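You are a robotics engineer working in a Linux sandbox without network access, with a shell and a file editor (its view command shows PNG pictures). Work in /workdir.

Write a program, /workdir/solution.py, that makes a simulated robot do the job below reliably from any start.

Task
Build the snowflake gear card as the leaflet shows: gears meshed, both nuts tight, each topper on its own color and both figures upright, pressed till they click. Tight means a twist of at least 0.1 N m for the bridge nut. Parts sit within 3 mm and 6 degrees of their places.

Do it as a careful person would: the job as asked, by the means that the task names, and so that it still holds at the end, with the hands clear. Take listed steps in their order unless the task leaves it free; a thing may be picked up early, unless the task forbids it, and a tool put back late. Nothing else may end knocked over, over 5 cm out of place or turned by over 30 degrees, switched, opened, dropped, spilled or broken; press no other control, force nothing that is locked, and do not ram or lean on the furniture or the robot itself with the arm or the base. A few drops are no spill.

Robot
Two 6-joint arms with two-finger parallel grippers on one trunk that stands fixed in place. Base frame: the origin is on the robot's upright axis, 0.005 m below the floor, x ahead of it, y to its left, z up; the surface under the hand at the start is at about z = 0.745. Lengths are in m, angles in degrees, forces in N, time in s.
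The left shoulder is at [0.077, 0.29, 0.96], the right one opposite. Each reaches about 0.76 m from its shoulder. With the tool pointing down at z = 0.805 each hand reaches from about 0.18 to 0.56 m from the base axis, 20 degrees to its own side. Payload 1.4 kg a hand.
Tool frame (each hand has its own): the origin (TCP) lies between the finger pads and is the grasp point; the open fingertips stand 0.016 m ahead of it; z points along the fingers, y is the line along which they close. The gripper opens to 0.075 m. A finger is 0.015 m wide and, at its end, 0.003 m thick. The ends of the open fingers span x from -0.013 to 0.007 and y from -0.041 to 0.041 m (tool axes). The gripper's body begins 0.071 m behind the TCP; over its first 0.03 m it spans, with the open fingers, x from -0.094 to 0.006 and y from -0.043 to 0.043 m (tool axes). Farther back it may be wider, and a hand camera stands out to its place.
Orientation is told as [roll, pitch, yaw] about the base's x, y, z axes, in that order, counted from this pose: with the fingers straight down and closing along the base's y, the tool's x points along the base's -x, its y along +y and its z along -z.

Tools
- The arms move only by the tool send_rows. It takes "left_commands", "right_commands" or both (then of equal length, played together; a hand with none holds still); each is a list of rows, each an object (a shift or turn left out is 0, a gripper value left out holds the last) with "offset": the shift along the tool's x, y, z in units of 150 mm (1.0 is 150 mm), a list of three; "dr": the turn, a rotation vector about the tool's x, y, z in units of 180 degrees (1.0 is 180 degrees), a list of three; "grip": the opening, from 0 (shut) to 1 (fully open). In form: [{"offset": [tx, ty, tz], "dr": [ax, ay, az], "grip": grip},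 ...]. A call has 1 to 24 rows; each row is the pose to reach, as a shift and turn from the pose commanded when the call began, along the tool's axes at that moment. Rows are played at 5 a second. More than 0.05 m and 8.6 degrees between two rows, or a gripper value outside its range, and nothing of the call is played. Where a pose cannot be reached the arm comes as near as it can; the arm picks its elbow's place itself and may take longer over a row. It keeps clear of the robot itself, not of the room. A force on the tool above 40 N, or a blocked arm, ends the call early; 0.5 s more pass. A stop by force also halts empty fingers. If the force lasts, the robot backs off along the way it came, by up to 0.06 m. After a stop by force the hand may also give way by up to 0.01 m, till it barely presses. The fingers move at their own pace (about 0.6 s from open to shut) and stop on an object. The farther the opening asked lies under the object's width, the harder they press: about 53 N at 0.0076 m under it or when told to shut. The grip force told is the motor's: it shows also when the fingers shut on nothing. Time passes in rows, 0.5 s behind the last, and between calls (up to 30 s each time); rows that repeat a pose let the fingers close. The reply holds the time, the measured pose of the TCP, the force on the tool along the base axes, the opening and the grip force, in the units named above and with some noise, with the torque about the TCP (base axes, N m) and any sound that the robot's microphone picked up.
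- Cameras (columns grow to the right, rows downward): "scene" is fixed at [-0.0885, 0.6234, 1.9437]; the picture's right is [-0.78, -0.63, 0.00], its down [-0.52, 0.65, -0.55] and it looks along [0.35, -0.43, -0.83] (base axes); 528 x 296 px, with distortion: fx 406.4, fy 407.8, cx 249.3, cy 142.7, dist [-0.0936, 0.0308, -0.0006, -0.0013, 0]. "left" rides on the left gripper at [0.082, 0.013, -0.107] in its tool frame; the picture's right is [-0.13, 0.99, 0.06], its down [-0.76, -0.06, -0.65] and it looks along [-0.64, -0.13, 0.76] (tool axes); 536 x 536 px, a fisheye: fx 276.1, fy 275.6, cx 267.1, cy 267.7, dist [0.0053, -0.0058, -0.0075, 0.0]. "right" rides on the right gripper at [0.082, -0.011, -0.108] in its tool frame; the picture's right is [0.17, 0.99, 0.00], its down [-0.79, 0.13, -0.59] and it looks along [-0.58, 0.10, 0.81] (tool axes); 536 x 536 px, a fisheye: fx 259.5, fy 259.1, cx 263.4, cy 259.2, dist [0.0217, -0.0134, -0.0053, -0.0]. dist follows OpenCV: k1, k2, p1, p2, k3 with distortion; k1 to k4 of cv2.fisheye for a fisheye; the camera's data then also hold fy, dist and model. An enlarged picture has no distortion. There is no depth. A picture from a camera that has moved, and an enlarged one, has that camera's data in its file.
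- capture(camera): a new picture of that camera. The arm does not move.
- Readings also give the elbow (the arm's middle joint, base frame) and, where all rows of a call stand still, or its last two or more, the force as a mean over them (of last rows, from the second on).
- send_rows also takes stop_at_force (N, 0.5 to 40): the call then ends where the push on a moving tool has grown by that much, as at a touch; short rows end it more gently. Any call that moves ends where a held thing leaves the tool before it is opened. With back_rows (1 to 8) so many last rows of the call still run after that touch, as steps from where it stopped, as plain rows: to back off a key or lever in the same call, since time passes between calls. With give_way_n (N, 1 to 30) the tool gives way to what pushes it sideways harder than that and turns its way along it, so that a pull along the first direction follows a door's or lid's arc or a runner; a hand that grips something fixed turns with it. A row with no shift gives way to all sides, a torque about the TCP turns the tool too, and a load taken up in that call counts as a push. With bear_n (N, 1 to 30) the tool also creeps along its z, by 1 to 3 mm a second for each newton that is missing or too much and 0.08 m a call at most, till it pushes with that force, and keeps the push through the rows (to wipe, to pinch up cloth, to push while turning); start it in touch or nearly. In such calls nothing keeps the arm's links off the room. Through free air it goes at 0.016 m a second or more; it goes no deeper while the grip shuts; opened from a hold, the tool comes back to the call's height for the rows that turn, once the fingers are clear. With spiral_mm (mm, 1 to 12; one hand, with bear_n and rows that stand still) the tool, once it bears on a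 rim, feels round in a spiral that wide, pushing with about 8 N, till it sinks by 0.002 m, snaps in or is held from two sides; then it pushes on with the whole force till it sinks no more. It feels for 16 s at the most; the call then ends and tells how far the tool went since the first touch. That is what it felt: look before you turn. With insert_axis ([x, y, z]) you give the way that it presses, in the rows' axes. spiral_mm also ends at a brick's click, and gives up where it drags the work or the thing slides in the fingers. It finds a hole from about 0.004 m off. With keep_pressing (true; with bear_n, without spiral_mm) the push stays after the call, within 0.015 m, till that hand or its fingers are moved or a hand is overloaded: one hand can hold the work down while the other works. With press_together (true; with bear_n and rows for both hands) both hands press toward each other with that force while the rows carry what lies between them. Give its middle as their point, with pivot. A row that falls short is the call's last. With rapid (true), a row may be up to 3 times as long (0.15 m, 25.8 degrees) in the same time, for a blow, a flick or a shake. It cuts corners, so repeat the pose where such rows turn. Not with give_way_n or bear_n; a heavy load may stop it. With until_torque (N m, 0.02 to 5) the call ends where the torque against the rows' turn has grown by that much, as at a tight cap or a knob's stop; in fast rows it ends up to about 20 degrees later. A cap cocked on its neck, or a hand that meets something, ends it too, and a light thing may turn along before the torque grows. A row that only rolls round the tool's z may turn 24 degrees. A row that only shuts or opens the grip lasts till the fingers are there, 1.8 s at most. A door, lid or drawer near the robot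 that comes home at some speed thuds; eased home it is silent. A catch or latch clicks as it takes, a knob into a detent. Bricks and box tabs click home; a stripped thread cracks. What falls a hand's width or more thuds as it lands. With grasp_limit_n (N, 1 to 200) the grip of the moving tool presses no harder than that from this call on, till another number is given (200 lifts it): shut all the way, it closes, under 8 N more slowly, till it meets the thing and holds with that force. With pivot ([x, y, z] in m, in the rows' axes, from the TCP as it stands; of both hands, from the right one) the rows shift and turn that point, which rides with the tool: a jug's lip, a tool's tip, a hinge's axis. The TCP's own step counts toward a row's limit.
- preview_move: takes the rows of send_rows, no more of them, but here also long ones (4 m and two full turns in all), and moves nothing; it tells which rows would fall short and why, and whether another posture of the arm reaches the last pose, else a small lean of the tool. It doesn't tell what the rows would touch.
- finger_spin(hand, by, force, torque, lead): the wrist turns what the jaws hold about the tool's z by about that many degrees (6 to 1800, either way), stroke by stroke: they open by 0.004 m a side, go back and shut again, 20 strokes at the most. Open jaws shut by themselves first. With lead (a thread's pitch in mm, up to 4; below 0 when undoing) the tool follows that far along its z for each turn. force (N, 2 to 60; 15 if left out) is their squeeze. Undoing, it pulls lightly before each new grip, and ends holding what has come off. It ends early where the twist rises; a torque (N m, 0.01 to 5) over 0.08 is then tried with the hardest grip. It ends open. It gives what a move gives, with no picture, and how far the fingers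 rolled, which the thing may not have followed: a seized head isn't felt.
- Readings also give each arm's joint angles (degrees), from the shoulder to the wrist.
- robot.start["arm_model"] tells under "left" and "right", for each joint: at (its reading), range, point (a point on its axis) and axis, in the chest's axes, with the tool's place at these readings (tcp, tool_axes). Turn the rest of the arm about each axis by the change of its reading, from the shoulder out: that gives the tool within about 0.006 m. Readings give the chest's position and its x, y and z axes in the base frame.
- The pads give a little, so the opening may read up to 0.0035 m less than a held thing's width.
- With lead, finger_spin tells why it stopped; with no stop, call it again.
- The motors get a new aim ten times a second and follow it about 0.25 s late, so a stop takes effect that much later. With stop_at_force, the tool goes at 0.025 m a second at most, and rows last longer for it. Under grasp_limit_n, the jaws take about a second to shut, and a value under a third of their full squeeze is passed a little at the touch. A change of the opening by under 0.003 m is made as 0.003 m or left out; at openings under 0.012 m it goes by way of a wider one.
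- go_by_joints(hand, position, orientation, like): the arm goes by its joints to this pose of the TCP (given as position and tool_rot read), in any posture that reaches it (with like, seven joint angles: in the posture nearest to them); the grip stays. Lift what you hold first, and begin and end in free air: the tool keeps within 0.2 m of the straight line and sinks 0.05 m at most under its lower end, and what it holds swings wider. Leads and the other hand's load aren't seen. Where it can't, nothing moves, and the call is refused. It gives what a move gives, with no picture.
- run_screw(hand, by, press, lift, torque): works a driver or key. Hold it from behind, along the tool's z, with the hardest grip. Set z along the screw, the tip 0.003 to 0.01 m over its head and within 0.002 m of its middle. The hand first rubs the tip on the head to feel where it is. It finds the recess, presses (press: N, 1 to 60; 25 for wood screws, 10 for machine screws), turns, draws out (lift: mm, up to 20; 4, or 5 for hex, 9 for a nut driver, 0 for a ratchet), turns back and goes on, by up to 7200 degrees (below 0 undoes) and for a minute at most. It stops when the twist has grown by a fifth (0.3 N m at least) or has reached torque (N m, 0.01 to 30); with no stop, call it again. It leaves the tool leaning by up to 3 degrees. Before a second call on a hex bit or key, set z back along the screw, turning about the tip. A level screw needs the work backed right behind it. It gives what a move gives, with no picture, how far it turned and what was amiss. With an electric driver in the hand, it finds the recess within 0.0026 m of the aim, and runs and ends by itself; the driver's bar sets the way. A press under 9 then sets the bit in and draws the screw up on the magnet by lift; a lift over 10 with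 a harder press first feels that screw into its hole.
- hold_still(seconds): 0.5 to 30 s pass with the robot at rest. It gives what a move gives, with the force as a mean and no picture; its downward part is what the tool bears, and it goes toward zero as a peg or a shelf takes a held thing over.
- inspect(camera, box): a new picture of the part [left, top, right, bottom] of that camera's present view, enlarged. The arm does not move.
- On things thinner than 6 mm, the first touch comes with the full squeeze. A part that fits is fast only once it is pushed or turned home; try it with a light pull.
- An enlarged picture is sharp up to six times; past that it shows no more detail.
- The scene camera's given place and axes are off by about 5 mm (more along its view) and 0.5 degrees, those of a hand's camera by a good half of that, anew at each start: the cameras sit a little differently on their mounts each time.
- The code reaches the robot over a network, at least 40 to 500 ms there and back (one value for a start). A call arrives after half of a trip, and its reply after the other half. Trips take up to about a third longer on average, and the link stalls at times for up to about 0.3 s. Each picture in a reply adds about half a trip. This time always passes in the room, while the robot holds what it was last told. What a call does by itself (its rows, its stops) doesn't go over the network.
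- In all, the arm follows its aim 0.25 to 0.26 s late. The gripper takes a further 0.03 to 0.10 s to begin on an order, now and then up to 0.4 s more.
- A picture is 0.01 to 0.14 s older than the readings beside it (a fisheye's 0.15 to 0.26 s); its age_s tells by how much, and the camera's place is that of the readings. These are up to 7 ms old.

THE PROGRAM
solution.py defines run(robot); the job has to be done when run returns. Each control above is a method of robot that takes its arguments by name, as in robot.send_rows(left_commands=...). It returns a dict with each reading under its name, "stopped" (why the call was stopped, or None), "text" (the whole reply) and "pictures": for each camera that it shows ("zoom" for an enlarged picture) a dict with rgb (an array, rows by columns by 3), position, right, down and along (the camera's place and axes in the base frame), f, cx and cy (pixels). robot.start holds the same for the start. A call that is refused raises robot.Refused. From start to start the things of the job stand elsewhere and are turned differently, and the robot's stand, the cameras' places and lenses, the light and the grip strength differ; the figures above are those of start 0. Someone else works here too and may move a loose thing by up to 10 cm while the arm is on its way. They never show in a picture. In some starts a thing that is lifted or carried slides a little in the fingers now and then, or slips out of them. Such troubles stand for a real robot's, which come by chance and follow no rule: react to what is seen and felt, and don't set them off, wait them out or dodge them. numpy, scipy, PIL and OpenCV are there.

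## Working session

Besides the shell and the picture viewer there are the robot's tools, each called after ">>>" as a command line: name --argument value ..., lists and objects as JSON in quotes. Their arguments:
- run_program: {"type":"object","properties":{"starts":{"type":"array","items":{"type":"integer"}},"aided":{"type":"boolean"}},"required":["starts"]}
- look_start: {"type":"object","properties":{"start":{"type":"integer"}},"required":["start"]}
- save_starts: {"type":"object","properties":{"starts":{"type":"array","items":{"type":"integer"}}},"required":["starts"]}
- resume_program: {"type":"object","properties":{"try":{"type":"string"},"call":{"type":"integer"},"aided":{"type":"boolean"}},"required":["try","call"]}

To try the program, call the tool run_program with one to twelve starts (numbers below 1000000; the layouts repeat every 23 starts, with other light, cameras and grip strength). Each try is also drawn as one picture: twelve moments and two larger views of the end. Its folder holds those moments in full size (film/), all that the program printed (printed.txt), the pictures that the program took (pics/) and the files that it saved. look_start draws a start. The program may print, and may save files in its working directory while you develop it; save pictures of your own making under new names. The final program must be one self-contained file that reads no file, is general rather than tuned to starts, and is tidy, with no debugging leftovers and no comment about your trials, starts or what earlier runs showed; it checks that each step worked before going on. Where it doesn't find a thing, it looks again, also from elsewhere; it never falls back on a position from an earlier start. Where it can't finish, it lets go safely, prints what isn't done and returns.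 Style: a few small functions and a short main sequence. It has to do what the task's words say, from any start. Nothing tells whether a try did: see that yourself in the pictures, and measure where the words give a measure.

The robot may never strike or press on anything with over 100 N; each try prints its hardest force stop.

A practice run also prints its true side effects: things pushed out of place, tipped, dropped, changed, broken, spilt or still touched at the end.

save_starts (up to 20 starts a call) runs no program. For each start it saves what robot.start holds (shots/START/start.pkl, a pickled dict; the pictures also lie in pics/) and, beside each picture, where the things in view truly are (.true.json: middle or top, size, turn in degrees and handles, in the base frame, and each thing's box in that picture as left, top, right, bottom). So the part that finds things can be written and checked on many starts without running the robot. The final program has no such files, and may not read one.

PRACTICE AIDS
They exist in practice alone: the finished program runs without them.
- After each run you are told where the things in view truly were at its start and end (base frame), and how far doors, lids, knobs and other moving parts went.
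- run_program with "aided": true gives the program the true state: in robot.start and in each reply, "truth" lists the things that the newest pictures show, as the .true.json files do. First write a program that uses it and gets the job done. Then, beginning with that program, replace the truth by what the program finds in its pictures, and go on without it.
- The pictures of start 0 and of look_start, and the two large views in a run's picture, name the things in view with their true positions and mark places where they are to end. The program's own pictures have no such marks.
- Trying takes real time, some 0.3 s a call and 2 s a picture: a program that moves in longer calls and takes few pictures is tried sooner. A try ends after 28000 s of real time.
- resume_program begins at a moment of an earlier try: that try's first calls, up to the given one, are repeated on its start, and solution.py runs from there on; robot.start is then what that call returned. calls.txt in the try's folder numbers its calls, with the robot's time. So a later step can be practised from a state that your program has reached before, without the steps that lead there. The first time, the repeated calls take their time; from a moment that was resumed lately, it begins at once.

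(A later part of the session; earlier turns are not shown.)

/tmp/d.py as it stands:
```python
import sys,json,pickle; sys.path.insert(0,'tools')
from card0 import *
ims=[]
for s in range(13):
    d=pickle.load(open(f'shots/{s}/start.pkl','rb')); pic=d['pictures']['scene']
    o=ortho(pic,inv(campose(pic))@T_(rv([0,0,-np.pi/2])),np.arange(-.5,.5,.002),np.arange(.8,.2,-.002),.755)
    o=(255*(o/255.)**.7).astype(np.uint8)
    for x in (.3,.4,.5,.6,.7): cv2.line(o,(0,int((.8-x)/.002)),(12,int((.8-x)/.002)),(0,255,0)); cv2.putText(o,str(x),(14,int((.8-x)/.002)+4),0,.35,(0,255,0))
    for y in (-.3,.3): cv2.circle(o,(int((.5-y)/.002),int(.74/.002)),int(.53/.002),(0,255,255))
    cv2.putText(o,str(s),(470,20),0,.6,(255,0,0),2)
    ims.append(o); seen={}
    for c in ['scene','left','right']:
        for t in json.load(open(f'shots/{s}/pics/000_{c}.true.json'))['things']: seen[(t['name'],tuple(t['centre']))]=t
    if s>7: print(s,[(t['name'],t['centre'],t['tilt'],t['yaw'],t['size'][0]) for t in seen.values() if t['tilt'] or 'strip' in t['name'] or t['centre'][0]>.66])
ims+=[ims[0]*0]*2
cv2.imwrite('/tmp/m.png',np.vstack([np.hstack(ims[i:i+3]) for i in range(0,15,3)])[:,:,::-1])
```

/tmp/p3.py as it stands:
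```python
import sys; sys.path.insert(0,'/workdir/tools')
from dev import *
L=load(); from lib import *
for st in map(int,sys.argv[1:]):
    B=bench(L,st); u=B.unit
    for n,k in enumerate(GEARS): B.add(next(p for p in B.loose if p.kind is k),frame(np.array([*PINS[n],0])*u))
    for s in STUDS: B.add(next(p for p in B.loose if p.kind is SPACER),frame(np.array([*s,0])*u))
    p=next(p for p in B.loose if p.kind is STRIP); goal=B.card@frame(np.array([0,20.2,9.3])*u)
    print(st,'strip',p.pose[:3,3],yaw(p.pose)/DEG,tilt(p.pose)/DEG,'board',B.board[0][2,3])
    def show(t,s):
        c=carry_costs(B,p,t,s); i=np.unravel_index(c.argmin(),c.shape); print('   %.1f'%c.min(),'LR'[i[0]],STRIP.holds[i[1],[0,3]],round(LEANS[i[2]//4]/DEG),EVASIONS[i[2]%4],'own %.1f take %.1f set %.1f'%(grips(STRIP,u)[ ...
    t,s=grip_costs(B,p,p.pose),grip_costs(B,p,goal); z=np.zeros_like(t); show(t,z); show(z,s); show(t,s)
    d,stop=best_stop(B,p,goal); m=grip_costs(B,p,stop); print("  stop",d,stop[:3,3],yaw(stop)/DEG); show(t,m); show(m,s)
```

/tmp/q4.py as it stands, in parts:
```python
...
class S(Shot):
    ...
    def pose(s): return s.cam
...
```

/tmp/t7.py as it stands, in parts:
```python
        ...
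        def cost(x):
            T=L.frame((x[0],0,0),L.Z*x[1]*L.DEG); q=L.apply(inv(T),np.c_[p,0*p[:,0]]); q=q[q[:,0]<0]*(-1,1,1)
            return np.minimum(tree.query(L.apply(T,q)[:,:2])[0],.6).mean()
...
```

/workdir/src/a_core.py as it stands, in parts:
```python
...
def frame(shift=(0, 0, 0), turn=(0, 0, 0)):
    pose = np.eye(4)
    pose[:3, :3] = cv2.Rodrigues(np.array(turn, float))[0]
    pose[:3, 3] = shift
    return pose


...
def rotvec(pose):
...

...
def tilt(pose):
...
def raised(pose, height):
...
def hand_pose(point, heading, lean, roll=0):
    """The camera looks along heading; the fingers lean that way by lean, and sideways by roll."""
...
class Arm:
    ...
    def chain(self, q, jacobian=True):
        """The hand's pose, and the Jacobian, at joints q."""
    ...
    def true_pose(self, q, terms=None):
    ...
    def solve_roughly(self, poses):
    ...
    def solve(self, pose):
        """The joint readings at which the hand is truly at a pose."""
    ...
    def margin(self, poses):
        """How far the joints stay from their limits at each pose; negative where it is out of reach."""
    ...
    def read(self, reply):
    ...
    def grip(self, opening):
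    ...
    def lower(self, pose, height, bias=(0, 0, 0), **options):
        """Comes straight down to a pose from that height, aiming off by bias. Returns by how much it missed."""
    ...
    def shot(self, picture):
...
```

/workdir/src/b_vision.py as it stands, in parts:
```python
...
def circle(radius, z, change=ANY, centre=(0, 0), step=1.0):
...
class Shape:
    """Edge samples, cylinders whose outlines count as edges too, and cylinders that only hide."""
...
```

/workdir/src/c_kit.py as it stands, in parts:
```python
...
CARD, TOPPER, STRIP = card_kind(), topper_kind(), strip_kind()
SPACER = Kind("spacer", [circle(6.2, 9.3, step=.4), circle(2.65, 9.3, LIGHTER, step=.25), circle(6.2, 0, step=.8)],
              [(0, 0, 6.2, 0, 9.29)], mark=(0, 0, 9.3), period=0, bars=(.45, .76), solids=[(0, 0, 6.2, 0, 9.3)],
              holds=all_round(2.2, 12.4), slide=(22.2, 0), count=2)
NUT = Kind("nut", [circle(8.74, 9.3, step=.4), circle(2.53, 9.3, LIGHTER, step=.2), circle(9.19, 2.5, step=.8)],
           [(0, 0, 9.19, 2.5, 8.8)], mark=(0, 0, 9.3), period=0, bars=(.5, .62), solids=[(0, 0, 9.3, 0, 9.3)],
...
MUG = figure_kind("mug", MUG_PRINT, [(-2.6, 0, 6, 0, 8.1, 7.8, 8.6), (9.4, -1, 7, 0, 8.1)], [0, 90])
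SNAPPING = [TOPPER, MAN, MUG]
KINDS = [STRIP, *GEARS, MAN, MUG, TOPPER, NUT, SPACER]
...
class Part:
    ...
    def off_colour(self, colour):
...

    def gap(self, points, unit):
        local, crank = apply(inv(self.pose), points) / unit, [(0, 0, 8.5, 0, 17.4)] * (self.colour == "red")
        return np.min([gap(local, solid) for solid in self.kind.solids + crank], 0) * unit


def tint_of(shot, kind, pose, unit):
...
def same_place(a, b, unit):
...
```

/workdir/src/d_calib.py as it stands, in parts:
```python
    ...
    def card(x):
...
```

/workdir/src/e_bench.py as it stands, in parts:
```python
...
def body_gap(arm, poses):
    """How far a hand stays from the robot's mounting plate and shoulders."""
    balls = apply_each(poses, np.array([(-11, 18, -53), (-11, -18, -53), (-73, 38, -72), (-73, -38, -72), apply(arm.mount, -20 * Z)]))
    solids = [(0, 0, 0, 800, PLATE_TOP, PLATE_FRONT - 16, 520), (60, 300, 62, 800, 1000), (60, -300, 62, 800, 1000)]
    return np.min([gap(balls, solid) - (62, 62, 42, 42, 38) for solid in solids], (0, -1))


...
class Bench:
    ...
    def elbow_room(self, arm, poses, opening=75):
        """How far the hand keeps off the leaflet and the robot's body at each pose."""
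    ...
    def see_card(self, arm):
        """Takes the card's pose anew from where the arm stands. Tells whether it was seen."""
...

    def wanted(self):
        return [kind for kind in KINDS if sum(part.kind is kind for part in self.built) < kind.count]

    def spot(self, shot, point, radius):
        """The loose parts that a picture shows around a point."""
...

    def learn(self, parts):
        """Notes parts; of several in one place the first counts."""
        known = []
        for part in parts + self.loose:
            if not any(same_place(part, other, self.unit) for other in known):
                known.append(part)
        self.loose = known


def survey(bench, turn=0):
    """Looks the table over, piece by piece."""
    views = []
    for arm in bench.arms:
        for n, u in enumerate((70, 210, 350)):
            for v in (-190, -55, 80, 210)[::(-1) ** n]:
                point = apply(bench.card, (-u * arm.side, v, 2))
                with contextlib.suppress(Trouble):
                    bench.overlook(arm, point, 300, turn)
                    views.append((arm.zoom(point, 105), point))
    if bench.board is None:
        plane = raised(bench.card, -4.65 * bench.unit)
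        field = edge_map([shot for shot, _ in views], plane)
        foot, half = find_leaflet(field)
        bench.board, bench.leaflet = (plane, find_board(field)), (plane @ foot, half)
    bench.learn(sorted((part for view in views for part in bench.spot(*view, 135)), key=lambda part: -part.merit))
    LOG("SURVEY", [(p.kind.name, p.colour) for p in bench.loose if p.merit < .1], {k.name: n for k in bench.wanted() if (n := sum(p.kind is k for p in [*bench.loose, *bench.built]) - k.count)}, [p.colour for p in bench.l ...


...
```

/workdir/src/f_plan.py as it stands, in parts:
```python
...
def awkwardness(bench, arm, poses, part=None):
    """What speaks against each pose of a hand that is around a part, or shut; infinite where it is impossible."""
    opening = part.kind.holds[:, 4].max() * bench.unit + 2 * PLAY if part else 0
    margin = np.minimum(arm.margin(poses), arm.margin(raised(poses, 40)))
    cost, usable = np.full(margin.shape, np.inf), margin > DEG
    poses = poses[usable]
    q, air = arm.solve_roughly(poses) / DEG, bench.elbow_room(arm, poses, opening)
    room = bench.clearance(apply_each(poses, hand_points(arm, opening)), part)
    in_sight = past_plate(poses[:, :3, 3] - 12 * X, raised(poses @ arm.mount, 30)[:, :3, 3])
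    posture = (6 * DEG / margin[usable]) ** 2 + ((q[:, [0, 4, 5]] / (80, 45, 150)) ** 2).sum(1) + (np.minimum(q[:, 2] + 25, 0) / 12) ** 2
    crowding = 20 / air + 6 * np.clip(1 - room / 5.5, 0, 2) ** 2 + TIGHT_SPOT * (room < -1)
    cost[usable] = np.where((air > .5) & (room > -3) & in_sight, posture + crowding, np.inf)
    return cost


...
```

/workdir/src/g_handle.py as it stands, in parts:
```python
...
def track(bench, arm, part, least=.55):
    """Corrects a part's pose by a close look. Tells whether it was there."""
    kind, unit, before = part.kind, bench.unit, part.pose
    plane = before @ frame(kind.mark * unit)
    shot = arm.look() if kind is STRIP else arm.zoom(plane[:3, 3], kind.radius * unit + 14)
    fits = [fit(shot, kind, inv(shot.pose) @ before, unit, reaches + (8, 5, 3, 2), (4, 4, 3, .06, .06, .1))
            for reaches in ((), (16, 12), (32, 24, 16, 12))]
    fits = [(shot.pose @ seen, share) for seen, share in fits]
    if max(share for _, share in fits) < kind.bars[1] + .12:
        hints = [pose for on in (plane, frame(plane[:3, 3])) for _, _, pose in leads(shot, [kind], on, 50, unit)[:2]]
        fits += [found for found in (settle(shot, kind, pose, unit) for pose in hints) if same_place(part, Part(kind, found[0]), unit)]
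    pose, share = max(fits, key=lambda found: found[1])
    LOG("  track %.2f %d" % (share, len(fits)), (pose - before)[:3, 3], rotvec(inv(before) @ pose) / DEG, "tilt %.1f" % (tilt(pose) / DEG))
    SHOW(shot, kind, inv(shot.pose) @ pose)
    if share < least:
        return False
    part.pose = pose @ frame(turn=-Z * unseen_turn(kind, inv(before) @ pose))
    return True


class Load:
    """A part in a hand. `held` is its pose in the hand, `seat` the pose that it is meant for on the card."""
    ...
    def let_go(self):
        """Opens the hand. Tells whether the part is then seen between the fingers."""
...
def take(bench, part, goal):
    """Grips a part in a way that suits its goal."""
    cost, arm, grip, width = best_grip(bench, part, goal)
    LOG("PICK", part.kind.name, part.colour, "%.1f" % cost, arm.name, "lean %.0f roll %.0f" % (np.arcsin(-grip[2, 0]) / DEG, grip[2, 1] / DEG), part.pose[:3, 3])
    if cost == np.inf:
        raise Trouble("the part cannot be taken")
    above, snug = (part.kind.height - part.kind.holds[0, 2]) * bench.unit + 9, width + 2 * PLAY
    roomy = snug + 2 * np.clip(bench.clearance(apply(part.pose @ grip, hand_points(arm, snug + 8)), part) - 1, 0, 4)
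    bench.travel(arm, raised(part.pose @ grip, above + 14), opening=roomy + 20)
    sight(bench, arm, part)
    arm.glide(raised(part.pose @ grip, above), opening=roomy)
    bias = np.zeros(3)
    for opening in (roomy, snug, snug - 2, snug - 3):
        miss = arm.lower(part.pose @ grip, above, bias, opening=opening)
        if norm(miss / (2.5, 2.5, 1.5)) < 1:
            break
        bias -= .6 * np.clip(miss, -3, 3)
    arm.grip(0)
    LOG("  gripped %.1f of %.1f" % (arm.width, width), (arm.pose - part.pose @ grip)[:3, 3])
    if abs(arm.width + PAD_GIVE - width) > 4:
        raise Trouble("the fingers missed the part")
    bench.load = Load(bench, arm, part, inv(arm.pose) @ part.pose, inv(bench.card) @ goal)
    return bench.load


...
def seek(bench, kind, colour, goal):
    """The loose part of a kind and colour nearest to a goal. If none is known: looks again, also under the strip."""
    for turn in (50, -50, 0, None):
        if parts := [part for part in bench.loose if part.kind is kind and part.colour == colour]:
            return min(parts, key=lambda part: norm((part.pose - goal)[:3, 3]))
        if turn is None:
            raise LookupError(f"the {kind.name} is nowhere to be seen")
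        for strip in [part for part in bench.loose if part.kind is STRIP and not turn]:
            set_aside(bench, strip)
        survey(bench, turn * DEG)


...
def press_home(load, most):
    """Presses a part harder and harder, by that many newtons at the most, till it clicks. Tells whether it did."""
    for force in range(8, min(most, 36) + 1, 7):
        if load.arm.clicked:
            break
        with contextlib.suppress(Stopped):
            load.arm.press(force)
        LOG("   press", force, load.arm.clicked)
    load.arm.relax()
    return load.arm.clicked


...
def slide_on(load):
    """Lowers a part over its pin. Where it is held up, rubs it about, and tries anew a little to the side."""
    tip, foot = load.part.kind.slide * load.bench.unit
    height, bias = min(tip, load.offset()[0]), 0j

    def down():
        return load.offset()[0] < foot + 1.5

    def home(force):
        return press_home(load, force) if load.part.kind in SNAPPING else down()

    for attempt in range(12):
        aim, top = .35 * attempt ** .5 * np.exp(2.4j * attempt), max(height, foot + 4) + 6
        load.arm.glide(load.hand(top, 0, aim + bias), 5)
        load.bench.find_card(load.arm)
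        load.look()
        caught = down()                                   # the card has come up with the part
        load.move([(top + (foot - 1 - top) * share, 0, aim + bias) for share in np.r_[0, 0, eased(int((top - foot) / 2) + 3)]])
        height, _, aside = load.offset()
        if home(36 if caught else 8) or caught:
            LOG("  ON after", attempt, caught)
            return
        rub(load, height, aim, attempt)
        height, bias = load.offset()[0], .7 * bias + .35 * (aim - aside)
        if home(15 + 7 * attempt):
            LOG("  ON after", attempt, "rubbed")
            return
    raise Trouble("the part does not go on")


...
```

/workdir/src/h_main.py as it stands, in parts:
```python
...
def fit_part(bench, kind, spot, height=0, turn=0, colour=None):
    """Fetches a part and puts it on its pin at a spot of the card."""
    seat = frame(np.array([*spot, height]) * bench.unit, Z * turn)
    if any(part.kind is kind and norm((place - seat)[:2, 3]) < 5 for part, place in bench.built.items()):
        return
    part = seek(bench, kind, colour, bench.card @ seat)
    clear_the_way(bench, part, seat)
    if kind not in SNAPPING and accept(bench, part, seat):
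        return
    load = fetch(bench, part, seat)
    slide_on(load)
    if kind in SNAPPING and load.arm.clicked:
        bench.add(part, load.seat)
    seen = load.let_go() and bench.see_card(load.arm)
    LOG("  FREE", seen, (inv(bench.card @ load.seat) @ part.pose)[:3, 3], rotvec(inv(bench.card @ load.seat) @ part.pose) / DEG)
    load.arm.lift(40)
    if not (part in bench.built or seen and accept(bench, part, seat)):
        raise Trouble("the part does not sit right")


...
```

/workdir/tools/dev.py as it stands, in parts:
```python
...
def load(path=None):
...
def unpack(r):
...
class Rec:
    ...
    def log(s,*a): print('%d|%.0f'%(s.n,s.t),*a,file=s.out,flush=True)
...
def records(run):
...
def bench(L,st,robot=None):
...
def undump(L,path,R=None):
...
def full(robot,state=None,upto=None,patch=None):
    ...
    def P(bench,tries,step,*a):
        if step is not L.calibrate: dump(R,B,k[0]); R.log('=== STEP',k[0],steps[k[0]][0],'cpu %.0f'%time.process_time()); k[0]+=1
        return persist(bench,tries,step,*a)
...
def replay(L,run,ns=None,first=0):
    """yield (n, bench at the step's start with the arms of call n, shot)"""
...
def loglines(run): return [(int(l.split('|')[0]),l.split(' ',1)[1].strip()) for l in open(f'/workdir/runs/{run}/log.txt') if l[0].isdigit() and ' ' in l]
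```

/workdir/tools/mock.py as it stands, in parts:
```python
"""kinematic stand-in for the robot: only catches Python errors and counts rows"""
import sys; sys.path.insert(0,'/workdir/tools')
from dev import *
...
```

View /tmp/m.png

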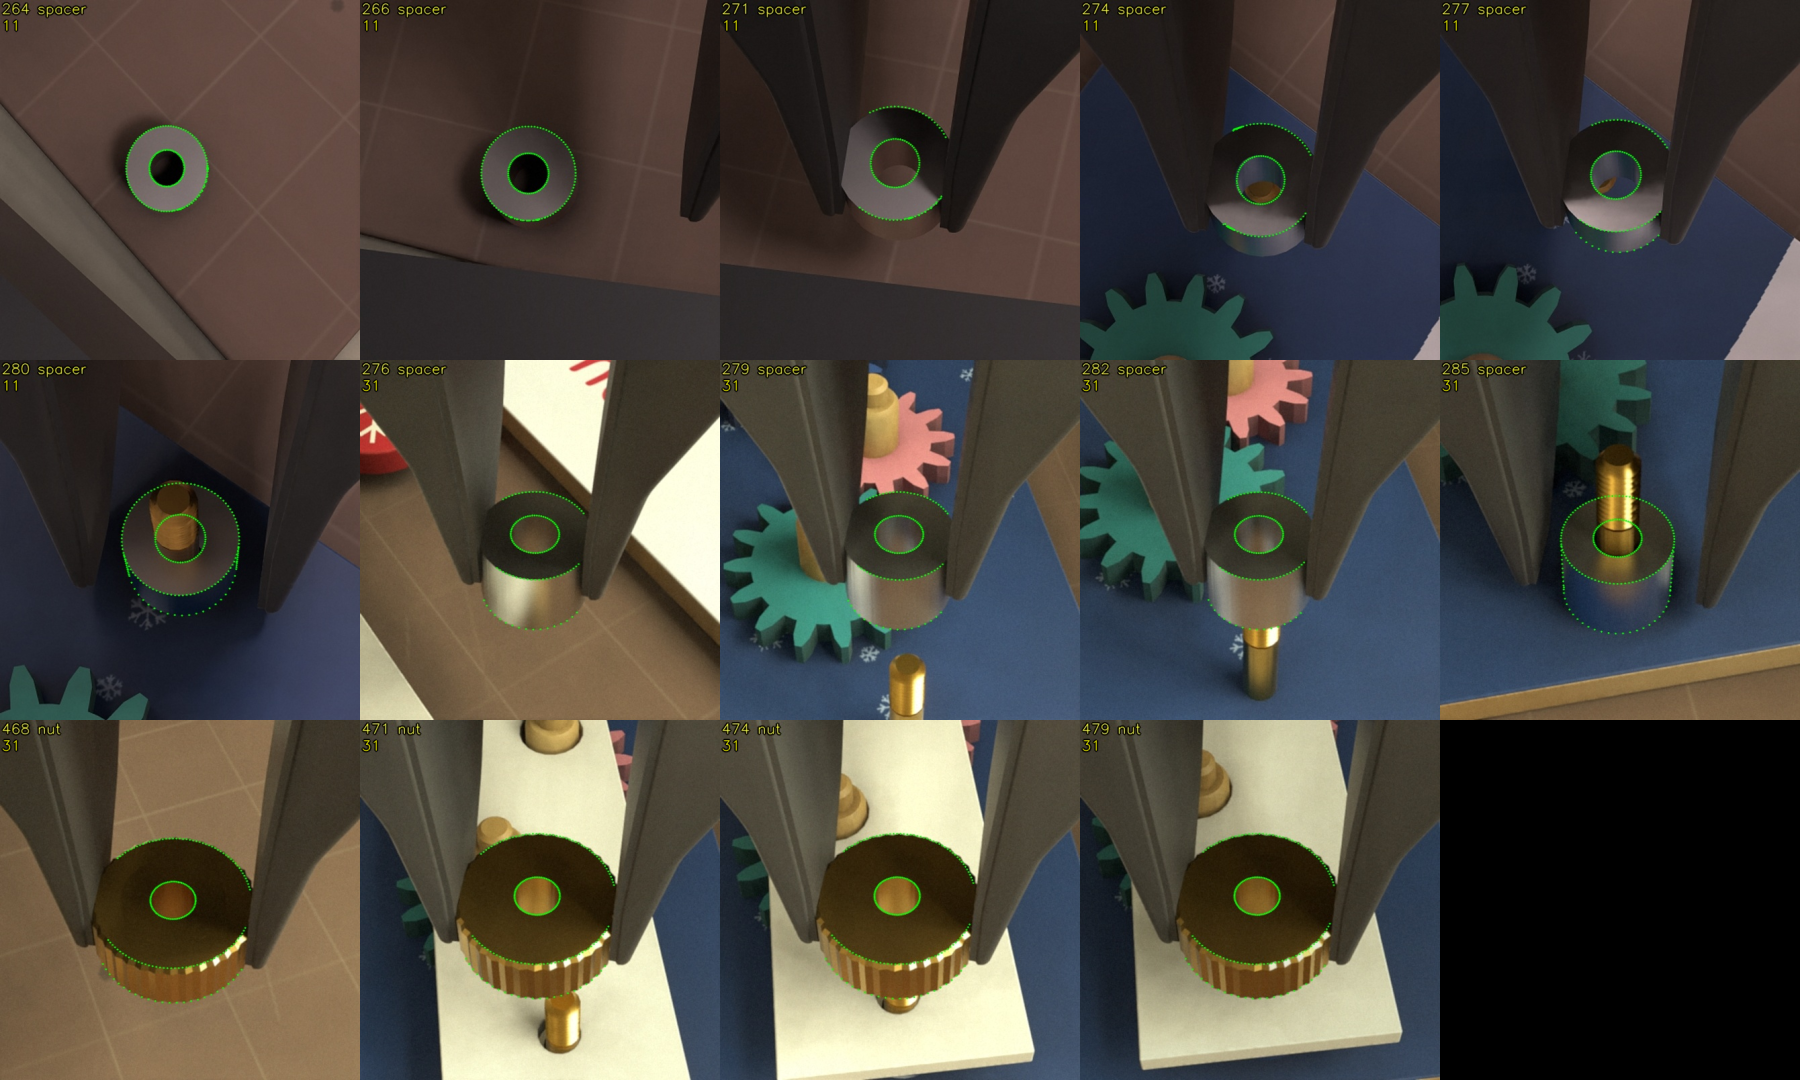

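```bash
cd /workdir && cat > /tmp/e2.py <<'E'
import sys; sys.path.insert(0,'/workdir/tools'); from ed import *
# A: body
sub(E,'''    """How far a hand stays from the robot's mounting plate and shoulders."""
''','''    """How far a hand stays from the robot's mounting plate and shoulders, truly and as the robot reads it."""
    q = arm.solve(hand_pose((240, 100 * arm.side, 800), 0, 0))
    misread = max(0, (arm.true_pose(q) - arm.chain(q, False))[0, 3])
''')
sub(E,'PLATE_FRONT - 16, 520)','PLATE_FRONT - 13 + misread, 520)')
sub(F,'''    q, air = arm.solve_roughly(poses) / DEG, bench.elbow_room(arm, poses, opening)
''','''    q, air = arm.solve_roughly(poses) / DEG, np.minimum(bench.elbow_room(arm, poses, opening), body_gap(arm, raised(poses, 30)))
''')
sub(F,'''    crowding = 20 / air + 6 * np.clip(1 - room / 5.5, 0, 2) ** 2 + TIGHT_SPOT * (room < -1)
    cost[usable] = np.where((air > .5) & (room > -3) & in_sight, posture + crowding, np.inf)
''','''    limits = (20 / air + 12 * (arm.margin(frame((15, 0, 40)) @ poses) < 0)) * (1 + bench.mishaps)
    crowding = 6 * np.clip(1 - room / 5.5, 0, 2) ** 2 + TIGHT_SPOT * (room < -1)
    cost[usable] = np.where((air > .5) & (room > -3) & in_sight, posture + limits + crowding, np.inf)
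''')
# B: track
sub(C,'circle(2.65, 9.3, LIGHTER, step=.25)','circle(2.65, 9.3, step=.25)')
sub(C,'circle(2.53, 9.3, LIGHTER, step=.2)','circle(2.53, 9.3, step=.2)')
sub(G,'''    fits = [fit(shot, kind, inv(shot.pose) @ before, unit, reaches + (8, 5, 3, 2), (4, 4, 3, .06, .06, .1))
            for reaches in ((), (16, 12), (32, 24, 16, 12))]
''','''    level = frame(plane[:3, 3], Z * yaw(plane)) @ frame(-kind.mark * unit)
    fits = [fit(shot, kind, inv(shot.pose) @ guess, unit, reaches + (8, 5, 3, 2), (4, 4, 3, lean, lean, .1))
            for guess, lean in ((before, .06), (level, .004)) for reaches in ((), (16, 12), (32, 24, 16, 12))]
''')
sub(G,'''    pose, share = max(fits, key=lambda found: found[1])
    LOG("  track''','''    pose, share = max(fits, key=lambda found: found[1] - tilt(found[0]) / 4)
    LOG("  track''')
# C: press
sub(G,'''    def home(force):
        return press_home(load, force) if load.part.kind in SNAPPING else down()
''','''    def home():
        return press_home(load, 36 if down() else 8 + 2 * attempt) if load.part.kind in SNAPPING else down()
''')
sub(G,'if home(36 if caught else 8) or caught:','if home() or caught:')
sub(G,'if home(15 + 7 * attempt):','if home():')
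sub(G,'range(8, min(most, 36) + 1, 7)','range(8, most + 1, 7)')
# D: take
sub(G,'''    for opening in (roomy, snug, snug - 2, snug - 3):
        miss = arm.lower(part.pose @ grip, above, bias, opening=opening)
        if norm(miss / (2.5, 2.5, 1.5)) < 1:
            break
        bias -= .6 * np.clip(miss, -3, 3)
''','''    for opening in (snug, snug - 2, snug - 3, snug - 3):
        miss = arm.lower(part.pose @ grip, above, bias)
        if norm(miss / (2.5, 2.5, 3.2 if part.kind is STRIP else 1.5)) < 1:
            break
        bias -= .6 * np.clip(miss, -3, 3)
        arm.grip(opening)
''')
sub(G,'''    bench.load = Load(bench, arm, part, inv(arm.pose) @ part.pose, inv(bench.card) @ goal)
''','''    held = inv(arm.pose) @ part.pose
    squared = frame(Z * 10, X * -held[1, 2] * np.sign(-held[2, 2])) @ frame(Z * -10)    # the jaws straighten what they hold
    bench.load = Load(bench, arm, part, squared @ held, inv(bench.card) @ goal)
''')
sub(G,"X * -held[1, 2] * np.sign(-held[2, 2]))","np.cross(Y, held[:3, 2]) * held[1, 2])")
sub(H,'''    seen = load.let_go() and bench.see_card(load.arm)
    LOG("  FREE", seen, (inv(bench.card @ load.seat) @ part.pose)[:3, 3], rotvec(inv(bench.card @ load.seat) @ part.pose) / DEG)
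''','''    seen = load.let_go()
    LOG("  let go", was := part.pose) if 0 else (was := part.pose)
    seen = seen and bench.see_card(load.arm)
    LOG("  FREE", seen, (inv(bench.card @ load.seat) @ was)[:3, 3], rotvec(inv(bench.card @ load.seat) @ was) / DEG)
''')
E
python /tmp/e2.py && cat > tools/surv.py <<'E'
"""survey regression on recorded runs"""
import sys,re; sys.path.insert(0,'/workdir/tools')
from dev import *
L=load(); from lib import *
def views(run):
    f=min(glob.glob(f'/workdir/runs/{run}/state_*.pkl'),key=lambda f:int(f.split('_')[-1][:-4])); B,_=undump(L,f); last=int(f.split('_')[-1][:-4]); V=[]
    for n,(name,kw,r,tag) in enumerate(records(run)):
        if n>last: break
        for a in B.arms:
            if a.name+'_position' in r: a.read(r)
        if name=='inspect':
            s=next(a for a in B.arms if a.name==kw['camera']).shot(unpack(r)['pictures']['zoom']); cam=s.pose; ray=cam[:3,:3]@np.r_[(np.array(s.rgb.shape[1::-1])/2-s.centre)/s.focal,1]; V.append((s,cam[:3,3]+ray*(B.card[2,3]+2-cam[2,3])/ray[2]))
    return B,V
if __name__=='__main__':
  for run in sorted(glob.glob(f'runs/{sys.argv[1]}')):
    run=run[5:]; B,V=views(run); old=B.loose; B.loose=[]; t=time.time(); B.learn(sorted((p for v in V for p in B.spot(*v,135)),key=lambda p:-p.merit))
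    same=lambda p,Q:any(q.kind is p.kind and same_place(p,q,B.unit) for q in Q)
    print(run,'%.0fs'%(time.time()-t),len(old),'lost',[p.kind.name for p in old if not same(p,B.loose)],'extra',[(p.kind.name,round(p.merit,2),p.pose[:3,3].round()) for p in B.loose if not same(p,old)],'weak',[(p.kind.name,round(float(p.merit),2)) for p in B.loose if p.merit<.12],
      'colour',len({p.colour for p in B.loose})-1,min((round(float(np.diff(sorted(map(p.off_colour,COLOURS)))[0]),2),p.colour) for p in B.loose if p.colour),flush=True)
E
(python tools/surv.py '032_start*' > /tmp/o1.txt &  python tools/surv.py '033_start*' > /tmp/o2.txt; wait); cat /tmp/o1.txt /tmp/o2.txt
```

```text
032_start0 19s 19 lost [] extra [] weak [] colour 6 (0.35, 'pink')
032_start1 21s 19 lost [] extra [] weak [('strip', 0.12)] colour 6 (0.39, 'pink')
032_start10 16s 18 lost [] extra [] weak [('strip', 0.02)] colour 5 (0.19, 'teal')
032_start11 16s 18 lost [] extra [('spacer', np.float64(0.02), array([222., -94., 748.]))] weak [('spacer', 0.02)] colour 6 (0.45, 'pink')
032_start2 19s 19 lost [] extra [] weak [] colour 6 (0.5, 'green')
032_start3 18s 19 lost [] extra [] weak [] colour 6 (0.37, 'pink')
032_start4 17s 19 lost [] extra [] weak [('pink gear', 0.11)] colour 6 (0.25, 'pink')
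032_start5 18s 19 lost [] extra [] weak [('nut', 0.06)] colour 6 (0.45, 'teal')
032_start6 18s 19 lost [] extra [] weak [('nut', 0.07)] colour 6 (0.31, 'teal')
032_start7 19s 18 lost [] extra [] weak [] colour 6 (0.38, 'pink')
032_start8 14s 19 lost [] extra [] weak [] colour 6 (0.43, 'pink')
032_start9 16s 19 lost [] extra [] weak [] colour 6 (0.3, 'pink')
033_start10 17s 18 lost [] extra [] weak [('strip', 0.05)] colour 5 (0.14, 'teal')
033_start11 15s 18 lost [] extra [('spacer', np.float64(0.0), array([221., -94., 748.]))] weak [('strip', 0.12), ('spacer', 0.0)] colour 6 (0.43, 'pink')
033_start23 15s 19 lost [] extra [] weak [] colour 6 (0.3, 'red')
033_start24 20s 19 lost [] extra [] weak [('strip', 0.12)] colour 6 (0.44, 'green')
033_start25 17s 19 lost [] extra [('spacer', np.float64(0.03), array([ 393., -277.,  753.]))] weak [('spacer', 0.03)] colour 6 (0.39, 'green')
033_start28 21s 19 lost [] extra [] weak [] colour 6 (0.34, 'pink')
033_start29 16s 19 lost [] extra [] weak [('nut', 0.08)] colour 6 (0.29, 'green')
033_start3 15s 19 lost [] extra [] weak [] colour 6 (0.37, 'pink')
033_start30 21s 18 lost [] extra [] weak [('spacer', 0.07)] colour 6 (0.37, 'pink')
033_start31 16s 19 lost [] extra [] weak [] colour 6 (0.31, 'pink')
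033_start32 16s 19 lost [] extra [] weak [] colour 6 (0.27, 'pink')
033_start4 16s 19 lost [] extra [] weak [] colour 6 (0.26, 'pink')
```

```bash
cd /workdir && cat > /tmp/e3.py <<'E'
import sys; sys.path.insert(0,'/workdir/tools'); from ed import *
sub(C,'circle(2.65, 9.3, step=.25)','circle(2.65, 9.3, LIGHTER, step=.25)')
sub(C,'circle(2.53, 9.3, step=.2)','circle(2.53, 9.3, LIGHTER, step=.2)')
sub(G,'''    fits = [fit(shot, kind, inv(shot.pose) @ guess, unit, reaches + (8, 5, 3, 2), (4, 4, 3, lean, lean, .1))
''','''    fits = [fit(shot, BETWEEN_FINGERS.get(kind, kind), inv(shot.pose) @ guess, unit, reaches + (8, 5, 3, 2), (4, 4, 3, lean, lean, .1))
''')
sub(C,'''SNAPPING = ''','''# Metal mirrors the dark hand over it, so that its hole may look lighter than its top.
BETWEEN_FINGERS = {kind: Shape([kind.edges * (np.arange(9) < 6)], kind.posts) for kind in (SPACER, NUT)}
SNAPPING = ''')
sub(G,'''        if parts := [part for part in bench.loose if part.kind is kind and part.colour == colour]:
            return min(parts, key=lambda part: norm((part.pose - goal)[:3, 3]))
''','''        if parts := [part for part in bench.loose if part.kind is kind and part.doubt(colour) < .15]:
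            parts.sort(key=lambda part: part.off_colour(colour) if colour else -part.merit)
            return min(parts[:1 if colour else bench.lacking(kind)], key=lambda part: norm((part.pose - goal)[:3, 3]))
''')
sub(G,'"""The loose part of a kind and colour nearest to a goal.','"""A loose part of a kind and colour, near a goal.')
sub(C,'''    def gap(self, points, unit):
        local, crank''','''    def doubt(self, colour):
        """How much worse a colour, if any, fits than the best."""
        return self.off_colour(colour) - self.off_colour(self.colour) if colour else 0

    def gap(self, points, unit):
        local, crank''')
sub(E,'''    def wanted(self):
        return [kind for kind in KINDS if sum(part.kind is kind for part in self.built) < kind.count]
''','''    def lacking(self, kind):
        return kind.count - sum(part.kind is kind for part in self.built)

    def wanted(self):
        return [kind for kind in KINDS if self.lacking(kind)]
''')
E
python /tmp/e3.py; cat > /tmp/q9.py <<'E'
import sys,re; sys.path.insert(0,'/workdir/tools')
from dev import *
L=load(); from lib import *
T={}; G={}
for run in sorted(glob.glob('runs/03[23]_start*')):
    f=min(glob.glob(f'{run}/state_*.pkl'),key=lambda f:int(f.split('_')[-1][:-4])); B,_=undump(L,f)
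    for p in B.loose:
        if p.colour: T.setdefault(p.colour,[]).append(p.tint)
        if p.kind in GEARS: G.setdefault(p.kind.name.split()[0],[]).append(p.tint)
for c,t in zip(COLOURS,TINTS):
    for D in (T,G):
        v=np.array(D[c]); r=np.log(v/t); print(c,'ang %.2f'%np.angle(t),np.median(v.real).round(2),np.median(v.imag).round(2),'dang',np.percentile(r.imag,[0,10,50,90,100]),'dmag',np.percentile(r.real,[0,50,100]))
E
python /tmp/q9.py
```

```text
red ang 0.08 1.01 0.09 dang [-0.28 -0.15  0.01  0.19  0.22] dmag [-0.17  0.06  0.24]
red ang 0.08 0.96 -0.01 dang [-0.39 -0.3  -0.09  0.1   0.15] dmag [-0.48  0.01  0.18]
green ang -2.44 -0.45 -0.35 dang [-0.15 -0.1  -0.06  0.13  0.23] dmag [-0.45 -0.07  0.23]
green ang -2.44 -0.43 -0.44 dang [-0.01  0.    0.1   0.19  0.25] dmag [-0.31  0.04  0.31]
yellow ang -1.33 0.18 -0.81 dang [-0.19 -0.16 -0.03 -0.    0.06] dmag [-0.5   0.02  0.27]
yellow ang -1.33 0.24 -0.92 dang [-0.22 -0.06  0.01  0.14  0.15] dmag [-0.39  0.16  0.58]
blue ang 2.18 -0.3 0.42 dang [-0.13 -0.03  0.04  0.18  0.46] dmag [-0.56  0.17  0.34]
blue ang 2.18 -0.27 0.35 dang [-0.27 -0.12  0.04  0.11  0.25] dmag [-0.51  0.04  0.19]
pink ang 0.24 0.36 0.12 dang [-0.76 -0.18  0.11  0.21  0.24] dmag [-1.15  0.15  0.34]
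pink ang 0.24 0.45 0.05 dang [-0.65 -0.56 -0.13  0.07  0.12] dmag [-0.02  0.31  0.5 ]
teal ang -3.09 -0.65 -0.01 dang [-0.17 -0.12 -0.04  0.15  0.24] dmag [-0.84  0.09  0.36]
teal ang -3.09 -0.62 -0.07 dang [-0.05 -0.02  0.05  0.15  0.19] dmag [-0.47  0.06  0.32]
```

```bash
cd /workdir && cat > /tmp/q10.py <<'E'
import sys,re; sys.path.insert(0,'/workdir/tools')
from dev import *
L=load(); from lib import *
T={}
for run in sorted(glob.glob('runs/03[23]_start*')):
    run=run[5:]; want={}; c=None
    for n,l in loglines(run):
        if l.startswith('=== STEP'): c=l.split()[3] if 'topper' in l else None; k=0
        if l.startswith(('gripped','TROUBLE')): c=None
        if l.startswith('track') and c: want[n]=(c,k); k+=1
    for n,B,s in replay(L,run,set(want)):
        c,k=want[n]; p=next((p for p in B.loose if p.colour==c),None)
        if p is None or k>1: continue
        s.arm.zoom=lambda *a:s; t=p.tint
        if track(B,s.arm,p): T.setdefault((c,k),[]).append(tint_of(s,TOPPER,p.pose,B.unit))
for c,t in zip(COLOURS,TINTS):
    for k in (0,1):
        v=np.array(T[c,k]); r=np.log(v/t); print(c,k,len(v),np.median(v.real).round(2),np.median(v.imag).round(2),'dang',np.percentile(r.imag,[0,10,50,90,100]),'dmag',np.percentile(r.real,[0,50,100]))
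E
python /tmp/q10.py
```

```text
red 0 12 0.91 0.02 dang [-0.3  -0.21 -0.06  0.21  0.25] dmag [-0.51 -0.03  0.13]
red 1 12 0.68 0.06 dang [-0.38 -0.22  0.02  0.2   1.78] dmag [-0.77 -0.24  0.23]
green 0 15 -0.48 -0.36 dang [-0.16 -0.1  -0.06  0.04  0.22] dmag [-0.45  0.    0.17]
green 1 15 -0.4 -0.31 dang [-0.17 -0.12 -0.05  0.08  0.11] dmag [-0.68 -0.14  0.12]
yellow 0 16 0.17 -0.76 dang [-0.25 -0.15 -0.03  0.07  0.08] dmag [-0.48 -0.07  0.22]
yellow 1 16 0.16 -0.54 dang [-0.21 -0.16 -0.    0.11  0.15] dmag [-0.97 -0.4   0.18]
blue 0 18 -0.29 0.4 dang [-0.16 -0.1   0.02  0.21  0.61] dmag [-0.95  0.13  0.33]
blue 1 17 -0.2 0.34 dang [-0.21 -0.15 -0.09  0.04  0.15] dmag [-0.49 -0.14  0.3 ]
pink 0 18 0.36 0.13 dang [-0.37 -0.25  0.08  0.18  0.36] dmag [-1.15  0.15  0.46]
pink 1 18 0.33 0.14 dang [-0.39 -0.19  0.11  0.2   0.27] dmag [-1.11  0.07  0.48]
teal 0 19 -0.57 0.0 dang [-0.15 -0.14 -0.05  0.17  0.22] dmag [-0.66 -0.05  0.26]
teal 1 19 -0.52 -0.0 dang [-0.19 -0.15 -0.05  0.21  0.28] dmag [-1.22 -0.14  0.28]
```

```bash
cd /workdir && cat > /tmp/e4.py <<'E'
import sys; sys.path.insert(0,'/workdir/tools'); from ed import *
cut(E,'    def learn(self, parts):','\n\ndef survey','''    def learn(self, parts):
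        """Notes parts. Of several in one place the first counts, with the fullest colour, since gloss pales it."""
        known = []
        for part in (parts := parts + self.loose):
            if not any(same_place(part, other, self.unit) for other in known):
                part.tint = max((other.tint for other in parts if other.kind is part.kind and same_place(part, other, self.unit)), key=abs)
                known.append(part)
        self.loose = known
''')
E
python /tmp/e4.py; (python tools/surv.py '032_start*' > /tmp/o1.txt &  python tools/surv.py '033_start*' > /tmp/o2.txt; wait); cat /tmp/o1.txt /tmp/o2.txt | sed 's/lost \[\] extra \[\]//; s/weak \[\]//' | cut -c10- | paste - - ; (python tools/mock.py 0.03 3 25 > /tmp/o1.txt 2>&1 & python /tmp/p3.py 11 > /tmp/o2.txt 2>&1; wait); cat /tmp/o1.txt /tmp/o2.txt | cut -c1-250
```

```text
0 20s 19   colour 6 (0.3, 'pink')	1 22s 19  weak [('strip', 0.12)] colour 6 (0.39, 'pink')
10 17s 18  weak [('strip', 0.02)] colour 5 (0.19, 'teal')	11 18s 18   colour 6 (0.42, 'pink')
2 18s 19   colour 6 (0.5, 'green')	3 17s 19   colour 6 (0.33, 'pink')
4 16s 19  weak [('pink gear', 0.11)] colour 6 (0.25, 'pink')	5 18s 19  weak [('nut', 0.06)] colour 6 (0.46, 'green')
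6 17s 19  weak [('spacer', 0.12), ('nut', 0.09)] colour 6 (0.41, 'teal')	7 20s 18   colour 6 (0.38, 'pink')
8 15s 19   colour 6 (0.43, 'pink')	9 15s 19   colour 6 (0.3, 'pink')
10 18s 18  weak [('strip', 0.05)] colour 5 (0.14, 'teal')	11 17s 18  weak [('strip', 0.12)] colour 6 (0.41, 'pink')
23 16s 19   colour 6 (0.3, 'pink')	24 20s 19  weak [('strip', 0.12)] colour 6 (0.43, 'green')
25 17s 19   colour 6 (0.43, 'pink')	28 18s 19   colour 6 (0.34, 'pink')
29 14s 19  weak [('nut', 0.07)] colour 6 (0.33, 'green')	3 15s 19   colour 6 (0.35, 'pink')
30 19s 18   colour 6 (0.37, 'pink')	31 18s 19   colour 6 (0.36, 'pink')
32 16s 19   colour 6 (0.27, 'pink')	4 16s 19   colour 6 (0.26, 'pink')
The card is built.
3 {'t': 1327.5000000001037, 'n': 537, 'h': 7.0, 'tw': 0, 'w': np.float64(37.94103577720702)} ['a held thing left', 'the part is not where it', 'a held thing left', 'the part is not where it', 'the part is not where it', 'the card is not to be se']
The card is built.
25 {'t': 1143.000000000072, 'n': 472, 'h': 7.0, 'tw': 0, 'w': np.float64(37.54306560350948)} ['a held thing left', 'the part is not where it', 'the part does not sit ri', 'the part is not in the h']
11 strip [221.64 -37.   765.9 ] 81.09876524040504 0.5903757613905671 board 755.5778883548612
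   34.8 R [60.  0.] -20 (0, 0) own 19.0 take 15.8 set 0.0
   3.2 L [0. 0.] 10 (0, 0) own 0.0 take 0.0 set 3.2
   inf L [-60.   0.] -45 (0, 0) own 42.6 take inf set inf
  stop 47.49453331816289 [ 313.88 -245.24  755.58] -66.59931136600403
   35.2 R [60.  0.] -20 (0, 0) own 19.0 take 15.8 set 0.4
   8.3 R [0.   3.14] 15 (2.5, 0) own 4.0 take 3.1 set 1.1
```

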